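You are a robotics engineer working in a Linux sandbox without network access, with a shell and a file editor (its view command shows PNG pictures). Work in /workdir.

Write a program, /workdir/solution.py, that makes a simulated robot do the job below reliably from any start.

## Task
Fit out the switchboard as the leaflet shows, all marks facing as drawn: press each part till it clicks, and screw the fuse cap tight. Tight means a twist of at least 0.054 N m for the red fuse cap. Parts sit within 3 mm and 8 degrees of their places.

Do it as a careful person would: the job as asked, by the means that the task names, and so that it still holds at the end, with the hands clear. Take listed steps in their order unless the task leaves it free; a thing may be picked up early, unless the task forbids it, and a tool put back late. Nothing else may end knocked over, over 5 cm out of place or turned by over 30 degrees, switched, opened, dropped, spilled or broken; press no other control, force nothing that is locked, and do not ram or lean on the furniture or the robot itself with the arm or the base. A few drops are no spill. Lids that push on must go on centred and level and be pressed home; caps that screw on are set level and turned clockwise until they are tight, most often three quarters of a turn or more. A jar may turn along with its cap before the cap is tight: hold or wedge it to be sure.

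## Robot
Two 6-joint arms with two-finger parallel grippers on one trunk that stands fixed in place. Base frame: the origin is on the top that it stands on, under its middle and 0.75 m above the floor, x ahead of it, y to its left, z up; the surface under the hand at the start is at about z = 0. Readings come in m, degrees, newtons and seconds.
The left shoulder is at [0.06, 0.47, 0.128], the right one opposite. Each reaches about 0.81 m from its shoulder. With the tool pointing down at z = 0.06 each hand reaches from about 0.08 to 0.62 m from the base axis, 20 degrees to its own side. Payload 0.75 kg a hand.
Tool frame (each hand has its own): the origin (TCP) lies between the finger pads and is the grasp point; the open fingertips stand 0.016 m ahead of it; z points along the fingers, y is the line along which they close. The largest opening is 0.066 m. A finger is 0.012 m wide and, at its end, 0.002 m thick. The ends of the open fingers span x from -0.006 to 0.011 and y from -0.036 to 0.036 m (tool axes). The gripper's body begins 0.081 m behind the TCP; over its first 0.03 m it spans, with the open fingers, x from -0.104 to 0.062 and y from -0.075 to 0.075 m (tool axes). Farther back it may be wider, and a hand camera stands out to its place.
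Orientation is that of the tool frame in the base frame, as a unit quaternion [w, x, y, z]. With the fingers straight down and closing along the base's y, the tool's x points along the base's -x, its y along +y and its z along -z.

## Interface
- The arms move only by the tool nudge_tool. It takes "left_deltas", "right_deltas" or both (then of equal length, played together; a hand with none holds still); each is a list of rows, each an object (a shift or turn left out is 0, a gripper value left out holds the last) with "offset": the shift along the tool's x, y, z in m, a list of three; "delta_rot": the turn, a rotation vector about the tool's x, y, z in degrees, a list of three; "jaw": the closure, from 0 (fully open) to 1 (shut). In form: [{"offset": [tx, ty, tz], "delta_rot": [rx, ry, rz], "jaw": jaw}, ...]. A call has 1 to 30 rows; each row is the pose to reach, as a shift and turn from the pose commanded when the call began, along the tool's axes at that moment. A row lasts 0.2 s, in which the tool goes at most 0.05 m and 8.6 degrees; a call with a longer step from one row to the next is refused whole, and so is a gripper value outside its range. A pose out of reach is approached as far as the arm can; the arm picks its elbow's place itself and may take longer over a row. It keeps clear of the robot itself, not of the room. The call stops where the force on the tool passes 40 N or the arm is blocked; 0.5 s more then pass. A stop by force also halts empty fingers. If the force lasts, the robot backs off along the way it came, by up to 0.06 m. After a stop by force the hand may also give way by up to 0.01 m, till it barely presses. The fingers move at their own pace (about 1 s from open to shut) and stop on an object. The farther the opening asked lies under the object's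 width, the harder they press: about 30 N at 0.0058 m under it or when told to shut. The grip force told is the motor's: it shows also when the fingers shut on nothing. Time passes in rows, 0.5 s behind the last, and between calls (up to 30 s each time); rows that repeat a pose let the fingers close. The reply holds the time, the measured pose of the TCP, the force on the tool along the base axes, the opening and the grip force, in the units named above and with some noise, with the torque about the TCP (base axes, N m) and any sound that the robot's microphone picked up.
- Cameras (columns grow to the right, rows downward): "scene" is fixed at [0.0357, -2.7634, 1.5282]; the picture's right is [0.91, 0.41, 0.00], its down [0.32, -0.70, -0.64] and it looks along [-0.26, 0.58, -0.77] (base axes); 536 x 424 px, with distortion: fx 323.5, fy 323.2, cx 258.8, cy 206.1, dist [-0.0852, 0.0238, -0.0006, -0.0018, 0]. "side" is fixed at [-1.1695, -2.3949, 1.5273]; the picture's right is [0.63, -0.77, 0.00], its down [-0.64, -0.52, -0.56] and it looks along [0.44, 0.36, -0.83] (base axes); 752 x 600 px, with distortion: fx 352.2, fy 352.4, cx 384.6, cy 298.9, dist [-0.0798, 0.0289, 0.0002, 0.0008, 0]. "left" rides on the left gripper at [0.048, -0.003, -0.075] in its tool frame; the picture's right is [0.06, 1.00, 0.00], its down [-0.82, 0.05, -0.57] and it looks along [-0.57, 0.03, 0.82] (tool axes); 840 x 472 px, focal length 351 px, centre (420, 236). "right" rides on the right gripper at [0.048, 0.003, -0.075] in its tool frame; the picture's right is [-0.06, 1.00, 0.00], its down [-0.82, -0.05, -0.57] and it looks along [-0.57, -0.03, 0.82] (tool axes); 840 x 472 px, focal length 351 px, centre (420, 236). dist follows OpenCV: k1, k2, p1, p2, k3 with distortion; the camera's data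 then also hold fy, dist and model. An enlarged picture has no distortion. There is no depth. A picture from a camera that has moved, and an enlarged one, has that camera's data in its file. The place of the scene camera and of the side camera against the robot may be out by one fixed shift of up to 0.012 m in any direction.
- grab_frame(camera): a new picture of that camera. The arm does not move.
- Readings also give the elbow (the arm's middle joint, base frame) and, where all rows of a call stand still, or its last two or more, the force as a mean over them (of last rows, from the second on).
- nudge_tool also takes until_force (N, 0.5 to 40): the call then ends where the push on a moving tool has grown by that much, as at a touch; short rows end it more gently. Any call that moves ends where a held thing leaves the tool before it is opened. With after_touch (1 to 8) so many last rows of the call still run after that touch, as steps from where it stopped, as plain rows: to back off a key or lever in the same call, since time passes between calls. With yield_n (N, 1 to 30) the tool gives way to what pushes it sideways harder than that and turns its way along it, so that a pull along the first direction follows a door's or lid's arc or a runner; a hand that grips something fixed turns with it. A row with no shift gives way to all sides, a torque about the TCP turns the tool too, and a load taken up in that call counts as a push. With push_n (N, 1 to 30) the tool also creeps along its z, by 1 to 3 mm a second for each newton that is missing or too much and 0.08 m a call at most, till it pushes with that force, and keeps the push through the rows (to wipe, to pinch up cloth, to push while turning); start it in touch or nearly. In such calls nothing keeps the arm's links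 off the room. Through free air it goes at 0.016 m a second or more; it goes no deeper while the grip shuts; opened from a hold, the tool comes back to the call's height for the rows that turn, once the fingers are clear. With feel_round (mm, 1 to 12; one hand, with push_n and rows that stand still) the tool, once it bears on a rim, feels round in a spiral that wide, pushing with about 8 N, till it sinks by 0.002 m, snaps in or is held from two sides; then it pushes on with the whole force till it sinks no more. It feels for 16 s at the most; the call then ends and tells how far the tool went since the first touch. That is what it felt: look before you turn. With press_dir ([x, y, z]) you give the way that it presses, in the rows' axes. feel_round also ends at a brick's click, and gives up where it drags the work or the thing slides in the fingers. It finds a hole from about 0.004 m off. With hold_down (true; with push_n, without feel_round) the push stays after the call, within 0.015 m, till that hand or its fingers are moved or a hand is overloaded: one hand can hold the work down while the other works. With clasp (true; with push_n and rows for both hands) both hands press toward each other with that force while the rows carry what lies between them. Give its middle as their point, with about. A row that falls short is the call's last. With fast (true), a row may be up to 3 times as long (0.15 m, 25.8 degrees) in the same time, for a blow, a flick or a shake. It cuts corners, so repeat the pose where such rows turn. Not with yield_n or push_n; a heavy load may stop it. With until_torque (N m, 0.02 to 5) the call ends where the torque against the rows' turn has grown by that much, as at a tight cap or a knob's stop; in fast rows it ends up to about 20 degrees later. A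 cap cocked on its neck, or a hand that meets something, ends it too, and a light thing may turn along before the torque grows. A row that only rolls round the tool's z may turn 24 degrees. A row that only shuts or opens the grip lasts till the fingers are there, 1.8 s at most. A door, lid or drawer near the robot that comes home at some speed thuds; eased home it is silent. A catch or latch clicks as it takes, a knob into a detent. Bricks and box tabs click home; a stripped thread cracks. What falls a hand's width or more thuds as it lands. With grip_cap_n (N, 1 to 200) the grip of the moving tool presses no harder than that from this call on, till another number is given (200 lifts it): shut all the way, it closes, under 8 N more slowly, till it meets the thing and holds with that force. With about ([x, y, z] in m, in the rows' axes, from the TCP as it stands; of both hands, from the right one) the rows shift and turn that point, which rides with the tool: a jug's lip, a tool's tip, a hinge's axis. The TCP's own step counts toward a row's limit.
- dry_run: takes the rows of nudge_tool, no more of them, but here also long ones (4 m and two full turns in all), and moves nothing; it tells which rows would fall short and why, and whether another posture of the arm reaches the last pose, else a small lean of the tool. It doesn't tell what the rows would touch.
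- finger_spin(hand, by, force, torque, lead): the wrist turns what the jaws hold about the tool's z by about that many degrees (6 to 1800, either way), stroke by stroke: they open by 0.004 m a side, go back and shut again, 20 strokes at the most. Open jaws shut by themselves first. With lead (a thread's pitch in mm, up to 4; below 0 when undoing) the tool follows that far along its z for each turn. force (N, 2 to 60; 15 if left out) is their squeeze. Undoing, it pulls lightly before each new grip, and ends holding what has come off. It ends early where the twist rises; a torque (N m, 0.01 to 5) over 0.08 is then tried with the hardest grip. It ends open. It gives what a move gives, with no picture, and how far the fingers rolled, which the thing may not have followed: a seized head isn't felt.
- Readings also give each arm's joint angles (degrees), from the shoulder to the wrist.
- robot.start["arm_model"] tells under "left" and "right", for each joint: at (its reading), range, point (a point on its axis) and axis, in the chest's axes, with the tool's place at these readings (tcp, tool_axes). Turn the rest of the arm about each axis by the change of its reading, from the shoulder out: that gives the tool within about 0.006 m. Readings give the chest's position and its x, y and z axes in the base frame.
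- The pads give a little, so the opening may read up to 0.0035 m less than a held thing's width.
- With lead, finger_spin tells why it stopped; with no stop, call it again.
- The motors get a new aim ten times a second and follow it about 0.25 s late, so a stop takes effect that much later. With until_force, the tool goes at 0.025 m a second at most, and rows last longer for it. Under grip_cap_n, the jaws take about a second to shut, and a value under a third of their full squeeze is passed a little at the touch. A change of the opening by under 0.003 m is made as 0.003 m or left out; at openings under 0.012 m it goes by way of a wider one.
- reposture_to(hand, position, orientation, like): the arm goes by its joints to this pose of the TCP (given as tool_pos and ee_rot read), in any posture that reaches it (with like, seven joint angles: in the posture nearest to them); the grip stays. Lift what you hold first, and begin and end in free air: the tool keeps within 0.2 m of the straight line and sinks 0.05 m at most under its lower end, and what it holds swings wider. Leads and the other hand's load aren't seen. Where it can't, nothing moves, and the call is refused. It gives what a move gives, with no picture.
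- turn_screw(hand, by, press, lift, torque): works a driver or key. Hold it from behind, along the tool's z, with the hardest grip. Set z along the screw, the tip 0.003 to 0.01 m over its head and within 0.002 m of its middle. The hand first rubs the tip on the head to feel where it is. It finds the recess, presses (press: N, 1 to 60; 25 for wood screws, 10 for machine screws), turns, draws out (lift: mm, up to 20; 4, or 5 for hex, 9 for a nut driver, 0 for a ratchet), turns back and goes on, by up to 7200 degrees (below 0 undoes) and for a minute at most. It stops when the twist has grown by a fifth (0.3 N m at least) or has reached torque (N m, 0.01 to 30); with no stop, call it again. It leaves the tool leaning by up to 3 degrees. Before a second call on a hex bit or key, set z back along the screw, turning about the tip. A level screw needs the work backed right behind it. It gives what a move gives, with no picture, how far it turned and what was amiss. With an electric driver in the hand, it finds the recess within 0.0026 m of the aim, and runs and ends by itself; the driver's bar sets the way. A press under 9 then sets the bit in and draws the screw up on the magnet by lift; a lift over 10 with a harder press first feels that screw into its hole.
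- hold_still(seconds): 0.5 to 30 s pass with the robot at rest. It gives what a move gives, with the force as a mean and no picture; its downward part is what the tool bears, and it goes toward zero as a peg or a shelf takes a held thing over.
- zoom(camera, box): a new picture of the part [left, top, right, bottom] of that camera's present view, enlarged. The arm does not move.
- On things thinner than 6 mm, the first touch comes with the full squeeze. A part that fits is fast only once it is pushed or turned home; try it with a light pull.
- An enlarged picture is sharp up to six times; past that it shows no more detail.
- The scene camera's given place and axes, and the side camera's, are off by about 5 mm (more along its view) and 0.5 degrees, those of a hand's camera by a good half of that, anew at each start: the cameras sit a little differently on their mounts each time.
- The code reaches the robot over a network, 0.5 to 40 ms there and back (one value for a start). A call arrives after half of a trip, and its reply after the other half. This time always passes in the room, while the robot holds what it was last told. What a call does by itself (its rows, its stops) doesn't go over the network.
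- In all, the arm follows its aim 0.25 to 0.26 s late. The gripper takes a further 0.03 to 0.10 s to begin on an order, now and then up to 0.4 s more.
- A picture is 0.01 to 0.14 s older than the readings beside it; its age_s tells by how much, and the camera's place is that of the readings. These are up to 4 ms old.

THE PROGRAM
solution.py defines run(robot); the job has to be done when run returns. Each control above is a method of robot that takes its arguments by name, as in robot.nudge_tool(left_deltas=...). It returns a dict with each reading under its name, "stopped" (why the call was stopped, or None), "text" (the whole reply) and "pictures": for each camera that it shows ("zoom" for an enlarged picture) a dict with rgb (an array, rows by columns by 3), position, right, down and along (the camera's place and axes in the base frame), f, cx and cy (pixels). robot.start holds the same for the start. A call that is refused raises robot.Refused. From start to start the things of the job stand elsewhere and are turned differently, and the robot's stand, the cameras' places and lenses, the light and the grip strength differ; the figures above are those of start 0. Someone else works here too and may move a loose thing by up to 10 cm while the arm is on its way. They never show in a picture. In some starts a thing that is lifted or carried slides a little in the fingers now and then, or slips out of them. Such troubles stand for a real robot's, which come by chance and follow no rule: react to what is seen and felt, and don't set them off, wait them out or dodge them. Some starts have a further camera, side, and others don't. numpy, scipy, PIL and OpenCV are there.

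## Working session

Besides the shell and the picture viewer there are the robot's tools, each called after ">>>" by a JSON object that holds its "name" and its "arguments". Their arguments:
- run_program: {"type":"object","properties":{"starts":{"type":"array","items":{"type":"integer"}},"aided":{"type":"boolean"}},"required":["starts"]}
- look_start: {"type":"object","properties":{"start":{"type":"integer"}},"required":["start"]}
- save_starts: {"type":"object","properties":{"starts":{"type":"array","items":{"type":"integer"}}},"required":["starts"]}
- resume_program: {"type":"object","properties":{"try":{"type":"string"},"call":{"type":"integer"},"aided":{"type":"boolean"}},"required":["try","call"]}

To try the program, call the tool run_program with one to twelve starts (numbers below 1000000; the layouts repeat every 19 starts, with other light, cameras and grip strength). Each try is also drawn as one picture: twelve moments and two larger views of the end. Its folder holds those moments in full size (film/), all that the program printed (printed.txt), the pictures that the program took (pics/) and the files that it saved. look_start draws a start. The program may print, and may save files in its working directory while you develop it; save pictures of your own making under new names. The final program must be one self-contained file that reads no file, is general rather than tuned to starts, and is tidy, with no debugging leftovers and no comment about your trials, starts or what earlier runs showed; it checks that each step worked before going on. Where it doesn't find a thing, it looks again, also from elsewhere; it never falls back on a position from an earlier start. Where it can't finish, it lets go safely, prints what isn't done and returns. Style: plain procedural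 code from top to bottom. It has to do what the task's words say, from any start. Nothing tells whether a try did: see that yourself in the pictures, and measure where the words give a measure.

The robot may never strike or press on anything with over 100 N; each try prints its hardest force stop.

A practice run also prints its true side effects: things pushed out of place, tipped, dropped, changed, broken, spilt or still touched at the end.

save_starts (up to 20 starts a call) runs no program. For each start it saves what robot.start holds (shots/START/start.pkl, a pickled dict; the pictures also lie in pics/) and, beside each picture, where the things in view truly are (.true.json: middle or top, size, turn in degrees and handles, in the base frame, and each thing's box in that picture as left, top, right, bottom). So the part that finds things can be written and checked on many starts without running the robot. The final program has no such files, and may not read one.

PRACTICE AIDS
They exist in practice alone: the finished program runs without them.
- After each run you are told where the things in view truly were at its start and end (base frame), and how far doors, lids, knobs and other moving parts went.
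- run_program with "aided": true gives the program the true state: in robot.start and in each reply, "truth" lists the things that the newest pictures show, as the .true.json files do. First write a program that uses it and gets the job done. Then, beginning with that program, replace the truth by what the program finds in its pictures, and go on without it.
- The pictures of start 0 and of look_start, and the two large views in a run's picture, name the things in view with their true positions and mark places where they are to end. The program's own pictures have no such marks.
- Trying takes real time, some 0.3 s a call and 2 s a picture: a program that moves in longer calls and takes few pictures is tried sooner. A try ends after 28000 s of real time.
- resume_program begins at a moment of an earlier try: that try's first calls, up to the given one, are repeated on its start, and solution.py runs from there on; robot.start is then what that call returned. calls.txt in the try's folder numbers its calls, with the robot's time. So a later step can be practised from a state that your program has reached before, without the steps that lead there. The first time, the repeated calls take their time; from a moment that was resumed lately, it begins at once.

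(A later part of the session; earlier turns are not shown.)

View /workdir/v/m0.jpg

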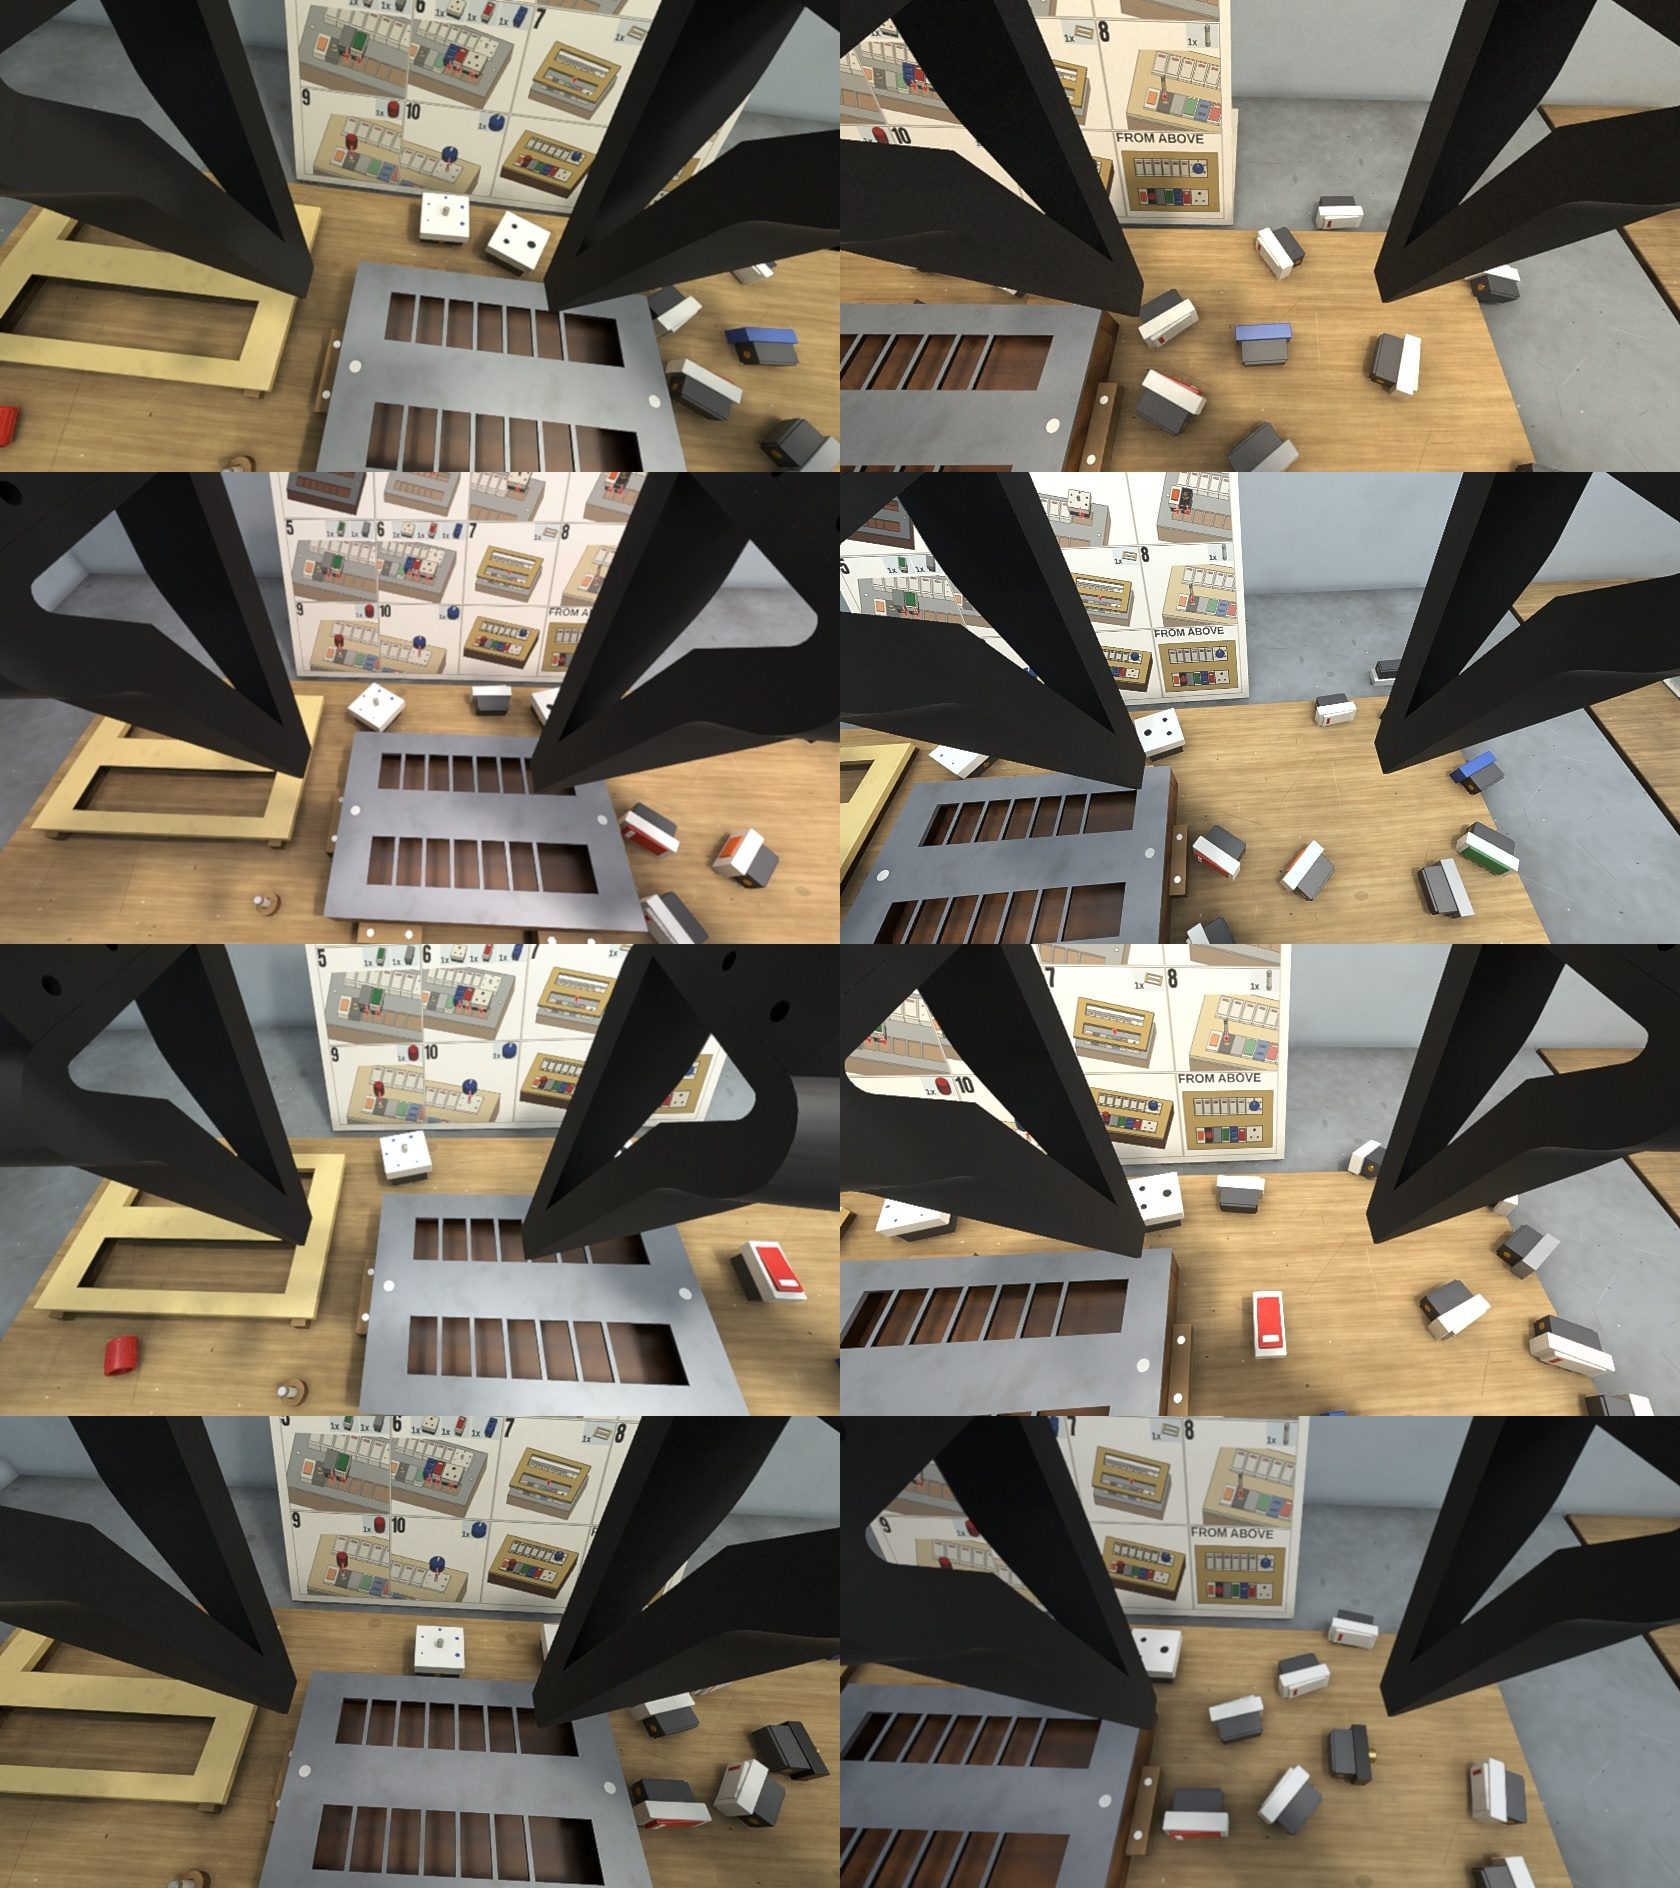

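```bash
cd /workdir; cat > lsthings.py <<'E'
import json,glob,sys,collections
by=collections.defaultdict(list)
for s in range(19):
    seen={}
    for f in glob.glob(f'shots/{s}/pics/*.true.json'):
        d=json.load(open(f))
        for t in d['things']:
            seen[(t['name'],tuple(t.get('centre',t.get('top',[]))))]=t
    for k,t in seen.items(): by[t['name']].append((s,t))
for n,l in by.items():
    print(n,l[0][1]['size'],len(l), set(k for s,t in l for k in t)-{'name','centre','size','yaw','tilt','foot_top_z','box'})
    if l[0][1]['size'][:2]==[0.022,0.045]:
        print('    odd:',[(s,t['centre'],t['tilt']) for s,t in l if not (t['tilt'] in (84,90) and t['centre'][2]==0.023)])
    else:
        print('    ',[(s,t['centre'],int(t['yaw']),t['tilt']) for s,t in l])
E
python3 lsthings.py | sed 's/0\././g; s/, /,/g'
```

```text
ceramic fuse link [.006,.006,.032] 10 set()
     [(0,[.264,.185,.028],-90,0),(1,[.264,.185,.028],-90,0),(2,[.264,.285,.028],-90,0),(3,[.264,.285,.028],-90,0),(8,[.264,.235,.028],-90,0),(11,[.264,.285,.028],-90,0),(13,[.264,.235,.028],-90,0),(14,[.264,.285,.028],-90,0),(16,[.264,.185,.028],-90,0),(18,[.264,.285,.028],-90,0)]
white switch [.022,.045,.033] 110 set()
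    odd: [(0,[.456,-.447,.018],85),(0,[.539,-.312,.011],84),(1,[.55,-.381,.015],176),(2,[.19,-.308,.018],76),(3,[.511,-.192,.023],82),(4,[.184,-.102,.015],112),(5,[.254,-.343,.016],119),(5,[.207,-.11,.022],78),(6,[.186,-.121,.016],116),(8,[.24,-.399,.016],117),(8,[.17,-.238,.015],176),(9,[.527,-.143,.018],93),(9,[.492,-.344,.016],117),(10,[.528,-.406,.018],70),(10,[.184,-.294,.011],84),(11,[.531,-.136,.018],83),(11,[.354,-.361,.015],176),(14,[.19,.173,.016],118),(14,[.527,-.29,.019],94),(14,[.328,-.348,.011],84),(17,[.187,-.126,.018],85),(18,[.439,-.08,.029],0)]
fan regulator [.044,.045,.039] 19 set()
     [(0,[.479,.06,.032],-88,0),(1,[.459,.113,.032],-34,0),(2,[.472,.214,.032],14,0),(3,[.455,.123,.032],-90,0),(4,[.454,.135,.032],170,0),(5,[.479,.16,.032],-88,0),(6,[.467,.133,.032],-22,0),(7,[.459,.134,.032],112,0),(8,[.462,.156,.032],-59,0),(9,[.466,.241,.032],-178,0),(10,[.461,.04,.032],-42,0),(11,[.47,.169,.032],-170,0),(12,[.466,.101,.032],85,0),(13,[.461,.05,.032],60,0),(14,[.479,.16,.032],-88,0),(15,[.48,.078,.032],-91,0),(16,[.484,.127,.032],99,0),(17,[.465,.058,.032],47,0),(18,[.471,-.019,.032],-154,0)]
orange pilot lamp [.022,.045,.03] 18 set()
    odd: [(10,[.187,-.089,.017],83),(14,[.175,-.102,.015],180),(17,[.174,-.042,.015],180)]
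black fuse holder [.022,.045,.037] 18 set()
    odd: [(0,[.53,-.399,.017],73),(8,[.526,-.349,.015],122),(9,[.518,-.285,.021],90),(12,[.252,-.446,.018],90),(14,[.527,-.155,.019],91),(17,[.418,-.492,.019],107)]
grey blank [.022,.045,.03] 17 set()
    odd: [(12,[.333,-.443,.017],119),(13,[.184,-.352,.017],39),(14,[.528,-.224,.015],52),(15,[.482,-.445,.017],73)]
green bell push [.022,.045,.032] 19 set()
    odd: [(0,[.188,-.367,.018],98),(2,[.523,-.205,.02],102),(4,[.543,-.399,.016],180),(9,[.381,-.353,.011],84),(10,[.192,-.373,.019],96),(11,[.427,-.362,.016],180),(12,[.206,-.414,.023],81),(15,[.187,-.33,.011],84)]
blue charging port [.022,.045,.03] 17 set()
    odd: [(9,[.439,-.14,.027],0),(17,[.191,-.258,.018],101),(18,[.532,-.199,.016],73)]
red switch [.022,.045,.033] 19 set()
    odd: [(2,[.359,-.08,.029],0),(9,[.359,-.08,.029],0),(10,[.359,-.18,.029],0),(12,[.359,-.18,.029],0),(13,[.359,-.13,.029],0),(14,[.359,-.08,.029],0),(15,[.359,-.18,.029],0)]
three-pin outlet [.044,.045,.03] 19 set()
     [(0,[.462,-.01,.027],155,0),(1,[.466,-.089,.027],18,0),(2,[.471,.014,.027],-169,0),(3,[.465,.001,.027],179,0),(4,[.465,-.052,.027],-79,0),(5,[.463,.08,.027],72,0),(6,[.46,.029,.027],55,0),(7,[.479,-.04,.027],-3,0),(8,[.479,.01,.027],-3,0),(9,[.451,.099,.027],-83,0),(10,[.469,.133,.027],-55,0),(11,[.465,.079,.027],-82,0),(12,[.451,-.138,.027],-4,0),(13,[.467,-.062,.027],0,0),(14,[.479,.06,.027],-3,0),(15,[.479,-.04,.027],-3,0),(16,[.479,-.04,.027],-3,0),(17,[.47,-.019,.027],176,0),(18,[.48,.108,.027],-41,0)]
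gold cover frame [.236,.16,.008] 19 set()
     [(0,[.394,.295,.03],-90,0),(1,[.394,.295,.03],-90,0),(2,[.394,.395,.03],-90,0),(3,[.394,.395,.03],-90,0),(4,[.394,.295,.03],-90,0),(5,[.394,.395,.03],-90,0),(6,[.394,.395,.03],-90,0),(7,[.394,.295,.03],-90,0),(8,[.394,.345,.03],-90,0),(9,[.394,.395,.03],-90,0),(10,[.394,.295,.03],-90,0),(11,[.394,.395,.03],-90,0),(12,[.394,.295,.03],-90,0),(13,[.394,.345,.03],-90,0),(14,[.394,.395,.03],-90,0),(15,[.394,.295,.03],-90,0),(16,[.394,.295,.03],-90,0),(17,[.394,.245,.03],-90,0),(18,[.394,.395,.03],-90,0)]
teak switchboard case [.236,.16,.044] 5 set()
     [(1,[.334,.01,.034],-90,0),(3,[.334,.11,.034],-90,0),(6,[.334,.11,.034],-90,0),(12,[.334,.01,.034],-90,0),(17,[.334,-.04,.034],-90,0)]
switchboard job board [.88,.31,.032] 2 set()
     [(1,[.359,.01,.016],-90,0),(6,[.359,.11,.016],-90,0)]
blue regulator knob [.028,.028,.016] 3 set()
     [(3,[.193,.181,.014],39,33),(16,[.156,.118,.008],168,180),(17,[.185,.043,.014],93,84)]
red fuse cap [.02,.02,.024] 8 set()
     [(4,[.283,.378,.022],176,89),(5,[.169,.304,.01],-118,89),(7,[.272,.378,.022],-16,90),(9,[.209,.36,.022],-148,90),(10,[.188,.169,.01],148,89),(11,[.158,.083,.01],107,89),(15,[.189,.304,.01],-138,90),(16,[.219,.382,.022],49,90)]
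switchboard leaflet [.42,.193,.265] 1 set()
     [(6,[.632,.135,.133],-90,0)]
```

```bash
cd /workdir; cat > solution.py <<'E'
import numpy as np, cv2, pickle
from scipy.spatial.transform import Rotation as Rot
def R_of(q): return Rot.from_quat([q[1],q[2],q[3],q[0]]).as_matrix()
def run(robot):
    s=robot.start
    cmd={h:(np.array(s[h+'_tool_pos']),R_of(s[h+'_ee_rot'])) for h in('left','right')}
    def go(h,p,R,jaw=None):
        p0,R0=cmd[h]; d=R0.T@(np.array(p)-p0); rv=Rot.from_matrix(R0.T@R).as_rotvec(degrees=True)
        n=int(max(1,np.ceil(max(np.linalg.norm(d)/0.04,np.linalg.norm(rv)/8))))
        rows=[{'offset':list(d*(i+1)/n),'delta_rot':list(rv*(i+1)/n)} for i in range(n)]
        r=robot.nudge_tool(**{h+'_deltas':rows}); cmd[h]=(np.array(p),R)
        print(p); print(r['text']); print(list(r.keys()), list(r['pictures'].keys()))
        return r
    D=np.diag([-1.,1,-1])
    R=Rot.from_euler('y',-30,degrees=True).as_matrix()@D
    r=go('left',[0.45,0.035,0.25],R)
    r=robot.grab_frame(camera='left'); print(r['text'])
    for box in([270,60,420,210],[420,60,570,210],[270,190,420,340],[420,190,570,340],[270,320,420,470],[420,320,570,470]):
        r=robot.zoom(camera='left',box=box); print(r['text']); print({k:(v.shape if k=='rgb' else v) for k,v in r['pictures']['zoom'].items()})
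    print(robot.dry_run(left_deltas=[{'offset':[0,0,0.5]}]))
    print([a for a in dir(robot)])
E
```

```text
(no output)
```

>>> {"name": "run_program", "arguments": {"starts": [0], "aided": true}}

```text
start 0: the program ran to its end; ended at 2 s after 9 calls; force stops 0; side effects: none; picture: runs/002_start0/film.png
truly, at the start (base frame, m): ceramic fuse link middle [0.264, 0.185, 0.028], turned -90.0 degrees; white switch middle [0.483, -0.247, 0.023], turned -61.0 degrees; white switch middle [0.38, -0.336, 0.023], turned 68.0 degrees; white switch middle [0.456, -0.447, 0.018], turned -107.0 degrees; white switch middle [0.292, -0.426, 0.023], turned -15.0 degrees; white switch middle [0.417, -0.149, 0.023], turned 34.0 degrees; white switch middle [0.539, -0.312, 0.011], turned 2.0 degrees; fan regulator middle [0.479, 0.06, 0.032], turned -88.0 degrees; orange pilot lamp middle [0.208, -0.245, 0.023], turned -143.0 degrees; black fuse holder middle [0.53, -0.399, 0.017], turned 0.0 degrees; grey blank middle [0.316, -0.227, 0.023], turned 36.0 degrees; green bell push middle [0.188, -0.367, 0.018], turned -165.0 degrees; blue charging port middle [0.394, -0.231, 0.023], turned -176.0 degrees; red switch middle [0.352, -0.161, 0.023], turned 154.0 degrees; three-pin outlet middle [0.462, -0.01, 0.027], turned 155.0 degrees; gold cover frame middle [0.394, 0.295, 0.03], turned -90.0 degrees
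truly, at the end (base frame, m): white switch middle [0.483, -0.247, 0.023], turned -61.0 degrees; white switch middle [0.38, -0.336, 0.023], turned 68.0 degrees; white switch middle [0.456, -0.447, 0.018], turned -107.0 degrees; white switch middle [0.292, -0.426, 0.023], turned -15.0 degrees; white switch middle [0.417, -0.149, 0.023], turned 34.0 degrees; white switch middle [0.539, -0.312, 0.011], turned 2.0 degrees; fan regulator middle [0.479, 0.06, 0.032], turned -88.0 degrees; orange pilot lamp middle [0.208, -0.245, 0.023], turned -143.0 degrees; black fuse holder middle [0.53, -0.399, 0.017], turned 0.0 degrees; grey blank middle [0.316, -0.227, 0.023], turned 36.0 degrees; green bell push middle [0.188, -0.367, 0.018], turned -165.0 degrees; blue charging port middle [0.394, -0.231, 0.023], turned -176.0 degrees; red switch middle [0.352, -0.161, 0.023], turned 154.0 degrees; three-pin outlet middle [0.462, -0.01, 0.027], turned 155.0 degrees; gold cover frame middle [0.394, 0.295, 0.03], turned -90.0 degrees; switchboard leaflet middle [0.621, 0.01, 0.133], turned -90.0 degrees
': [0.022, 0.045, 0.033], 'yaw': -107.0, 'tilt': 85, 'foot_top_z': [-0.002, 0.037]}, {'name': 'white switch', 'centre': [0.292, -0.426, 0.023], 'size': [0.022, 0.045, 0.033], 'yaw': -15.0, 'tilt': 84, 'foot_top_z': [0.01, 0.035]}, {'name': 'white switch', 'centre': [0.417, -0.149, 0.023], 'size': [0.022, 0.045, 0.033], 'yaw': 34.0, 'tilt': 84, 'foot_top_z': [0.01, 0.035]}, {'name': 'white switch', 'centre': [0.539, -0.312, 0.011], 'size': [0.022, 0.045, 0.033], 'yaw': 2.0, 'tilt': 84, 'foot_top_z': [-0.002, 0.023]}, {'name': 'fan regulator', 'centre': [0.479, 0.06, 0.032], 'size': [0.044, 0.045, 0.039], 'yaw': -88.0, 'tilt': 0, 'foot_top_z': [0.012, 0.051]}, {'name': 'orange pilot lamp',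 'centre': [0.208, -0.245, 0.023], 'size': [0.022, 0.045, 0.03], 'yaw': -143.0, 'tilt': 84, 'foot_top_z': [0.01, 0.035]}, {'name': 'black fuse holder', 'centre': [0.53, -0.399, 0.017], 'size': [0.022, 0.045, 0.037], 'yaw': 0.0, 'tilt': 73, 'foot_top_z': [-0.003, 0.038]}, {'name': 'grey blank', 'centre': [0.316, -0.227, 0.023], 'size': [0.022, 0.045, 0.03], 'yaw': 36.0, 'tilt': 84, 'foot_top_z': [0.01, 0.035]}, {'name': 'green bell push', 'centre': [0.188, -0.367, 0.018], 'size': [0.022, 0.045, 0.032], 'yaw': -165.0, 'tilt': 98, 'foot_top_z': [0.0, 0.036]}, {'name': 'blue charging port', 'centre': [0.394, -0.231, 0.023], 'size': [0.022, 0.045, 0.03], 'yaw': -176.0, 'tilt': 84, 'foot_top_z': [0.01, 0.035]}, {'name': 'red switch', 'centre': [0.352, -0.161, 0.023], 'size': [0.022, 0.045, 0.033], 'yaw': 154.0, 'tilt': 84, 'foot_top_z': [0.01, 0.035]}, {'name': 'three-pin outlet', 'centre': [0.462, -0.01, 0.027], 'size': [0.044, 0.045, 0.03], 'yaw': 155.0, 'tilt': 0, 'foot_top_z': [0.012, 0.042]}, {'name': 'gold cover frame', 'centre': [0.394, 0.295, 0.03], 'size': [0.236, 0.16, 0.008], 'yaw': -90.0, 'tilt': 0, 'foot_top_z': [0.026, 0.034]}, {'name': 'switchboard leaflet', 'centre': [0.621, 0.01, 0.133], 'size': [0.42, 0.193, 0.265], 'yaw': -90.0, 'tilt': 0, 'foot_top_z': [0.0, 0.265]}], 'pictures': {}}
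['Refused', '__class__', '__copy__', '__deepcopy__', '__delattr__', '__dict__', '__dir__', '__doc__', '__eq__', '__firstlineno__', '__format__', '__ge__', '__getattr__', '__getattribute__', '__getstate__', '__gt__', '__hash__', '__init__', '__init_subclass__', '__le__', '__lt__', '__module__', '__ne__', '__new__', '__reduce__', '__reduce_ex__', '__repr__', '__setattr__', '__sizeof__', '__static_attributes__', '__str__', '__subclasshook__', '__weakref__', '_answer', '_n', 'start']
```

```bash
cd /workdir; ls -R runs/002_start0 | head -50; cut -c1-400 runs/002_start0/printed.txt | head -60; cat runs/002_start0/calls.txt | cut -c1-200
```

```text
runs/002_start0:
calls.txt
film
film.png
pics
printed.txt
solution.py

runs/002_start0/film:
00_0s.png
01_0s.png
02_0s.png
03_0s.png
04_0s.png
05_0s.png
06_2s.png
07_2s.png
08_2s.png
09_2s.png
10_2s.png
11_2s.png

runs/002_start0/pics:
000_left.json
000_left.png
000_right.json
000_right.png
000_scene.json
000_scene.png
000_side.json
000_side.png
002_left.json
002_left.png
003_zoom.json
003_zoom.png
004_zoom.json
004_zoom.png
005_zoom.json
005_zoom.png
006_zoom.json
006_zoom.png
007_zoom.json
007_zoom.png
008_zoom.json
008_zoom.png
[0.45, 0.035, 0.25]
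time_s: 1.4
left_tool_pos: [0.4503, 0.0383, 0.2541]
left_ee_rot: [0.255, -0.006, 0.967, -0.001]
left_ft_force: [-4.0, 6.9, -3.4]
left_moment: [0.02, 0.12, 0.03]
left_gripper_width: 0.066
left_finger_force: 0.1
left_joint angles: [55.9, 42.2, 0.0, 24.7, -24.2, 95.2, 50.6]
left_elbow: [0.198, 0.267, 0.3099]
right_tool_pos: [0.3566, -0.2169, 0.2357]
right_ee_rot: [-0.008, -0.003, 1.0, -0.007]
right_ft_force: [-0.6, -0.6, -0.4]
right_moment: [-0.01, -0.05, 0.02]
right_gripper_width: 0.066
right_finger_force: 0.0
right_joint angles: [40.5, 6.8, 0.0, 80.0, 0.0, 94.4, 40.2]
right_elbow: [0.132, -0.4082, 0.4189]
left joints allow a turn about the tool's z of: [220.0, -120.0]
chest position: [-0.0, 0.0001, 0.1278]
chest axes: [[1.0, 0.0, 0.0], [0.0, 1.0, 0.0], [0.0, 0.0, 1.0]]
['stopped', 'text', 'time_s', 'left_tool_pos', 'left_ee_rot', 'left_ft_force', 'left_moment', 'left_gripper_width', 'left_finger_force', 'left_joint angles', 'left_elbow', 'right_tool_pos', 'right_ee_rot', 'right_ft_force', 'right_moment', 'right_gripper_width', 'right_finger_force', 'right_joint angles', 'right_elbow', "left joints allow a turn about the tool's z of", 'chest position', 'chest axe
taken
3.15 times; it has an f, cx and cy of its own
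{'position': array([0.3714, 0.0333, 0.2971]), 'right': array([-0.0625,  0.9974, -0.0358]), 'down': array([0.4236, 0.059 , 0.904 ]), 'along': array([ 0.9037,  0.0414, -0.4262]), 'f': 1105.7, 'cx': 656.0, 'cy': 553.8, 'age_s': 0.043, 'rgb': (472, 840, 3)}
3.15 times; it has an f, cx and cy of its own
{'position': array([0.3714, 0.0331, 0.2969]), 'right': array([-0.0622,  0.9975, -0.0354]), 'down': array([0.4232, 0.0585, 0.9042]), 'along': array([ 0.9039,  0.0412, -0.4257]), 'f': 1105.7, 'cx': 184.0, 'cy': 553.8, 'age_s': 0.039, 'rgb': (472, 840, 3)}
3.15 times; it has an f, cx and cy of its own
{'position': array([0.3713, 0.0329, 0.2968]), 'right': array([-0.062 ,  0.9975, -0.0351]), 'down': array([0.423 , 0.0581, 0.9043]), 'along': array([ 0.904 ,  0.0412, -0.4255]), 'f': 1105.7, 'cx': 656.0, 'cy': 144.7, 'age_s': 0.036, 'rgb': (472, 840, 3)}
3.15 times; it has an f, cx and cy of its own
{'position': array([0.3713, 0.0329, 0.2967]), 'right': array([-0.0619,  0.9975, -0.035 ]), 'down': array([0.4228, 0.0579, 0.9044]), 'along': array([ 0.9041,  0.0412, -0.4253]), 'f': 1105.7, 'cx': 184.0, 'cy': 144.7, 'age_s': 0.023, 'rgb': (472, 840, 3)}
3.15 times; it has an f, cx and cy of its own
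{'position': array([0.3713, 0.0329, 0.2967]), 'right': array([-0.0619,  0.9975, -0.0348]), 'down': array([0.4227, 0.0578, 0.9045]), 'along': array([ 0.9042,  0.0413, -0.4251]), 'f': 1105.7, 'cx': 656.0, 'cy': -264.3, 'age_s': 0.019, 'rgb': (472, 840, 3)}
3.15 times; it has an f, cx and cy of its own
{'position': array([0.3714, 0.0329, 0.2967]), 'right': array([-0.0619,  0.9975, -0.0348]), 'down': array([0.4225, 0.0577, 0.9045]), 'along': array([ 0.9042,  0.0413, -0.425 ]), 'f': 1105.7, 'cx': 184.0, 'cy': -264.3, 'age_s': 0.039, 'rgb': (472, 840, 3)}
{'stopped': None, 'text': 'left hand would fall short: row 1 (row 1: joint 2 at its end (1 is at the shoulder); short by 0.261 m and 0.0 degrees; no clear posture reaches the last pose from here)', 'left hand would fall short': 'row 1 (row 1: joint 2 at its end (1 is at the shoulder); short by 0.261 m and 0.0 degrees; no clear posture reaches the last pose from here)', 'truth': [{'name': 'white sw
['Refused', '__class__', '__copy__', '__deepcopy__', '__delattr__', '__dict__', '__dir__', '__doc__', '__eq__', '__firstlineno__', '__format__', '__ge__', '__getattr__', '__getattribute__', '__getstate__', '__gt__', '__hash__', '__init__', '__init_subclass__', '__le__', '__lt__', '__module__', '__ne__', '__new__', '__reduce__', '__reduce_ex__', '__repr__', '__setattr__', '__sizeof__', '__static_at
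1 1.4 s nudge_tool
2 1.4 s grab_frame
3 1.4 s zoom
4 1.4 s zoom
5 1.5 s zoom
6 1.5 s zoom
7 1.5 s zoom
8 1.6 s zoom
9 1.6 s dry_run
```

```bash
cd /workdir; python3 -c "
import cv2,numpy as np
p='runs/002_start0/pics/'
I=lambda n:cv2.imread(p+n)[::-1,::-1]
a=np.vstack([np.hstack([I('008_zoom.png'),I('007_zoom.png')]),np.hstack([I('006_zoom.png'),I('005_zoom.png')]),np.hstack([I('004_zoom.png'),I('003_zoom.png')])])
cv2.imwrite('v/a.jpg',a); cv2.imwrite('v/b.png',I('002_left.png'))
"
```

```text
(no output)
```

View /workdir/v/a.jpg

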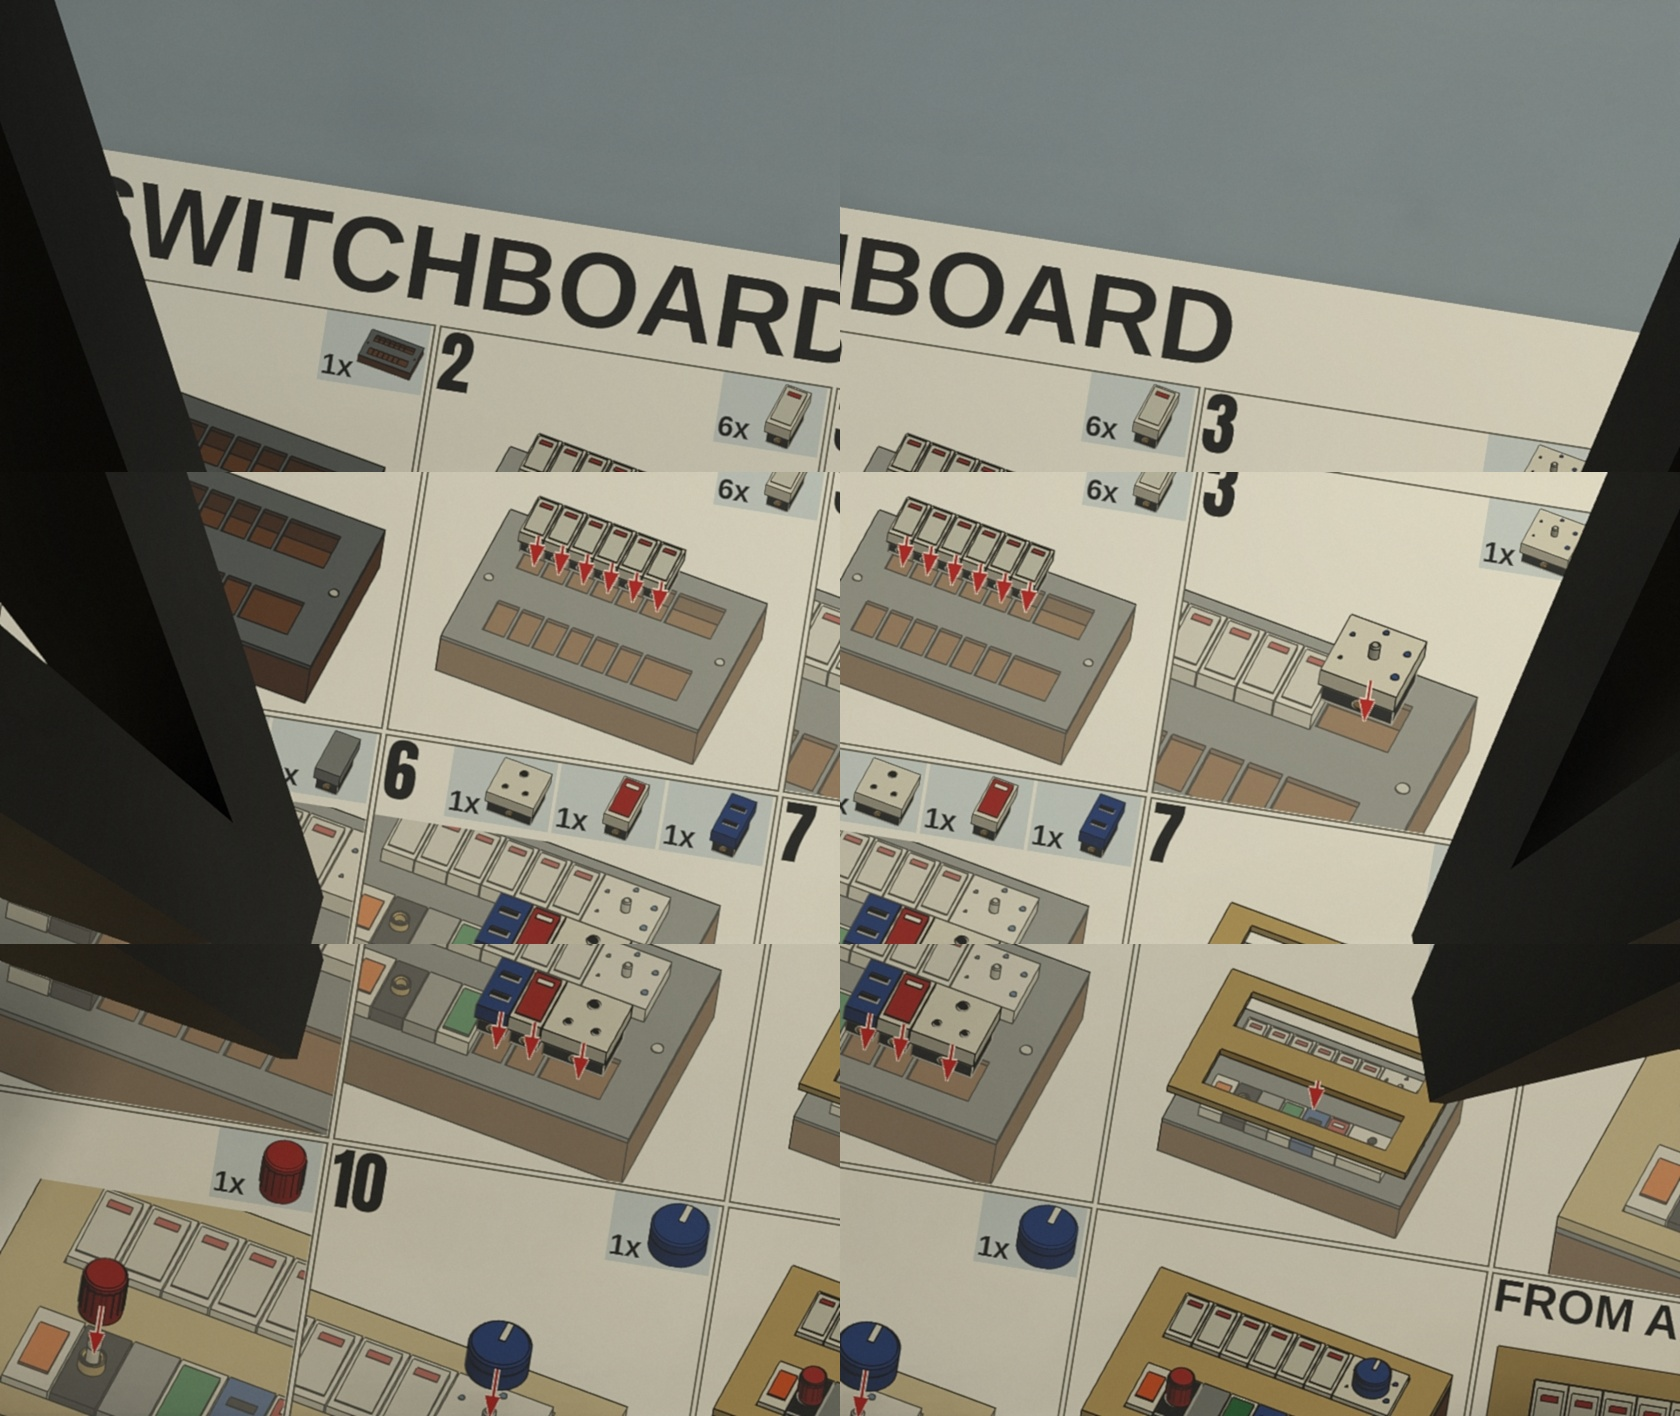

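```bash
cd /workdir; python3 -c "
import pickle,numpy as np,cv2
from scipy.spatial.transform import Rotation as Rot
np.set_printoptions(precision=4,suppress=True,linewidth=200)
ims=[]
for s in range(19):
    S=pickle.load(open(f'shots/{s}/start.pkl','rb'))
    out=[]
    for h in ('left','right'):
        m=S['arm_model'][h];P=np.array(m['point']);A=np.array(m['tool_axes'])
        q=S[h+'_ee_rot'];R=Rot.from_quat([q[1],q[2],q[3],q[0]]).as_matrix()
        c=S['pictures'][h]
        out+=[P[1],np.array(S[h+'_tool_pos']),R.T@(c['position']-S[h+'_tool_pos']),c['f']]
        if s<2: print(h,np.linalg.norm(P[3]-P[1]),np.linalg.norm(P[5]-P[3]),A@(np.array(m['tcp'])-P[5]),R.T@c['right'],R.T@c['along'])
    print(s,S['chest position'],*out)
    ims.append(S['pictures']['right']['rgb'][::-1,::-1,::-1][0:260,150:450])
ims.append(ims[0]*0)
cv2.imwrite('v/a.jpg',np.vstack([np.hstack(ims[i*5:i*5+5]) for i in range(4)]))
"
```

```text
left 0.3058928243682745 0.29993827698378217 [ 0.0001 -0.0001  0.1996] [ 0.059   0.9983 -0.0013] [-0.5744  0.035   0.8179]
right 0.3058517614793153 0.30006259347009584 [ 0.0001 -0.      0.1997] [-0.0616  0.9981 -0.0005] [-0.5749 -0.035   0.8176]
0 [-0.0, 0.0001, 0.1278] [0.06 0.47 0.  ] [0.3425 0.0849 0.2341] [ 0.0479 -0.0039 -0.0758] 351.4 [ 0.06 -0.47  0.  ] [ 0.357  -0.2168  0.2357] [ 0.0475  0.003  -0.0751] 351.4
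left 0.30586305759277305 0.2999650146267061 [ 0.0001 -0.      0.1997] [ 0.0594  0.9983 -0.0021] [-0.5747  0.0359  0.8176]
right 0.30592526865232955 0.29994057744826724 [0.0001 0.     0.1997] [-0.0605  0.9982 -0.0004] [-0.5762 -0.0345  0.8167]
1 [0.0002, 0.0001, 0.1281] [0.06 0.47 0.  ] [0.2822 0.0623 0.278 ] [ 0.0486 -0.0039 -0.0757] 351.4 [ 0.06 -0.47  0.  ] [ 0.3018 -0.1849  0.2959] [ 0.0473  0.003  -0.0749] 351.4
2 [0.0, -0.0, 0.128] [0.06 0.47 0.  ] [0.3049 0.1786 0.2353] [ 0.048  -0.0039 -0.0758] 351.4 [ 0.06 -0.47  0.  ] [ 0.3465 -0.0578  0.2332] [ 0.0473  0.003  -0.0751] 351.4
3 [-0.0, -0.0001, 0.1278] [0.06 0.47 0.  ] [0.3218 0.1462 0.2352] [ 0.047  -0.004  -0.0757] 351.4 [ 0.06 -0.47  0.  ] [ 0.3391 -0.093   0.2337] [ 0.0477  0.0033 -0.0751] 351.4
4 [0.0001, 0.0, 0.1281] [0.06 0.47 0.  ] [0.348  0.0548 0.2331] [ 0.0462 -0.0025 -0.0755] 351.4 [ 0.06 -0.47  0.  ] [ 0.2848 -0.2102  0.2842] [ 0.0476  0.0028 -0.0751] 351.4
5 [-0.0, 0.0001, 0.1281] [0.06 0.47 0.  ] [0.3193 0.1519 0.2668] [ 0.0471 -0.0014 -0.0759] 351.4 [ 0.06 -0.47  0.  ] [ 0.331  -0.1211  0.2346] [ 0.0478  0.0027 -0.0753] 351.4
6 [0.0001, -0.0001, 0.1282] [0.06 0.47 0.  ] [0.3272 0.1322 0.2347] [ 0.0484 -0.0022 -0.0757] 351.4 [ 0.06 -0.47  0.  ] [ 0.3249 -0.1355  0.234 ] [ 0.0472  0.003  -0.0753] 351.4
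7 [0.0001, 0.0001, 0.1281] [0.06 0.47 0.  ] [0.3193 0.153  0.286 ] [ 0.0462 -0.0034 -0.0759] 351.4 [ 0.06 -0.47  0.  ] [ 0.3086 -0.1713  0.2347] [ 0.0478  0.003  -0.0753] 351.4
8 [-0.0001, 0.0001, 0.128] [0.06 0.47 0.  ] [0.2847 0.052  0.2788] [ 0.0479 -0.0042 -0.0757] 351.4 [ 0.06 -0.47  0.  ] [ 0.382  -0.2833  0.2358] [ 0.0477  0.003  -0.075 ] 351.4
9 [-0.0002, 0.0, 0.128] [0.06 0.47 0.  ] [0.3111 0.1682 0.2357] [ 0.0491 -0.0035 -0.0759] 351.4 [ 0.06 -0.47  0.  ] [ 0.2722 -0.0937  0.2804] [ 0.0475  0.0029 -0.075 ] 351.4
10 [0.0, -0.0001, 0.1279] [0.06 0.47 0.  ] [0.3414 0.0889 0.2332] [ 0.0478 -0.0019 -0.0758] 351.4 [ 0.06 -0.47  0.  ] [ 0.3464 -0.2342  0.2588] [ 0.0475  0.0031 -0.0752] 351.4
11 [-0.0001, 0.0001, 0.1281] [0.06 0.47 0.  ] [0.3138 0.1626 0.2352] [ 0.046  -0.002  -0.0756] 351.4 [ 0.06 -0.47  0.  ] [ 0.3237 -0.1381  0.2348] [ 0.0477  0.0027 -0.0753] 351.4
12 [0.0002, 0.0, 0.128] [0.06 0.47 0.  ] [0.3456 0.0683 0.2338] [ 0.0469 -0.0034 -0.0757] 351.4 [ 0.06 -0.47  0.  ] [ 0.3181 -0.1529  0.2792] [ 0.0474  0.0029 -0.0752] 351.4
13 [0.0001, -0.0, 0.1281] [0.06 0.47 0.  ] [0.2776 0.0787 0.2689] [ 0.0485 -0.0022 -0.0758] 351.4 [ 0.06 -0.47  0.  ] [ 0.3385 -0.2449  0.2562] [ 0.0472  0.0027 -0.0749] 351.4
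14 [0.0001, -0.0, 0.1279] [0.06 0.47 0.  ] [0.3263 0.1358 0.2345] [ 0.0463 -0.0031 -0.076 ] 351.4 [ 0.06 -0.47  0.  ] [ 0.2674 -0.1076  0.2868] [ 0.0478  0.0029 -0.0749] 351.4
15 [0.0, 0.0001, 0.1279] [0.06 0.47 0.  ] [0.3468 0.065  0.2333] [ 0.0465 -0.0033 -0.0759] 351.4 [ 0.06 -0.47  0.  ] [ 0.3117 -0.1642  0.2356] [ 0.0477  0.0028 -0.0748] 351.4
16 [-0.0001, 0.0001, 0.128] [0.06 0.47 0.  ] [0.2697 0.1041 0.2806] [ 0.047  -0.002  -0.0756] 351.4 [ 0.06 -0.47  0.  ] [ 0.3004 -0.1869  0.3002] [ 0.0479  0.0028 -0.0752] 351.4
17 [-0.0001, -0.0, 0.128] [0.06 0.47 0.  ] [0.3954 0.4698 0.2586] [ 0.0465 -0.0029 -0.0758] 351.4 [ 0.06 -0.47  0.  ] [ 0.3692 -0.3644  0.265 ] [ 0.0481  0.003  -0.0753] 351.4
18 [0.0, -0.0001, 0.1279] [0.06 0.47 0.  ] [0.3293 0.1285 0.2728] [ 0.0471 -0.0016 -0.0758] 351.4 [ 0.06 -0.47  0.  ] [ 0.3179 -0.1529  0.2349] [ 0.0477  0.0025 -0.0749] 351.4
```

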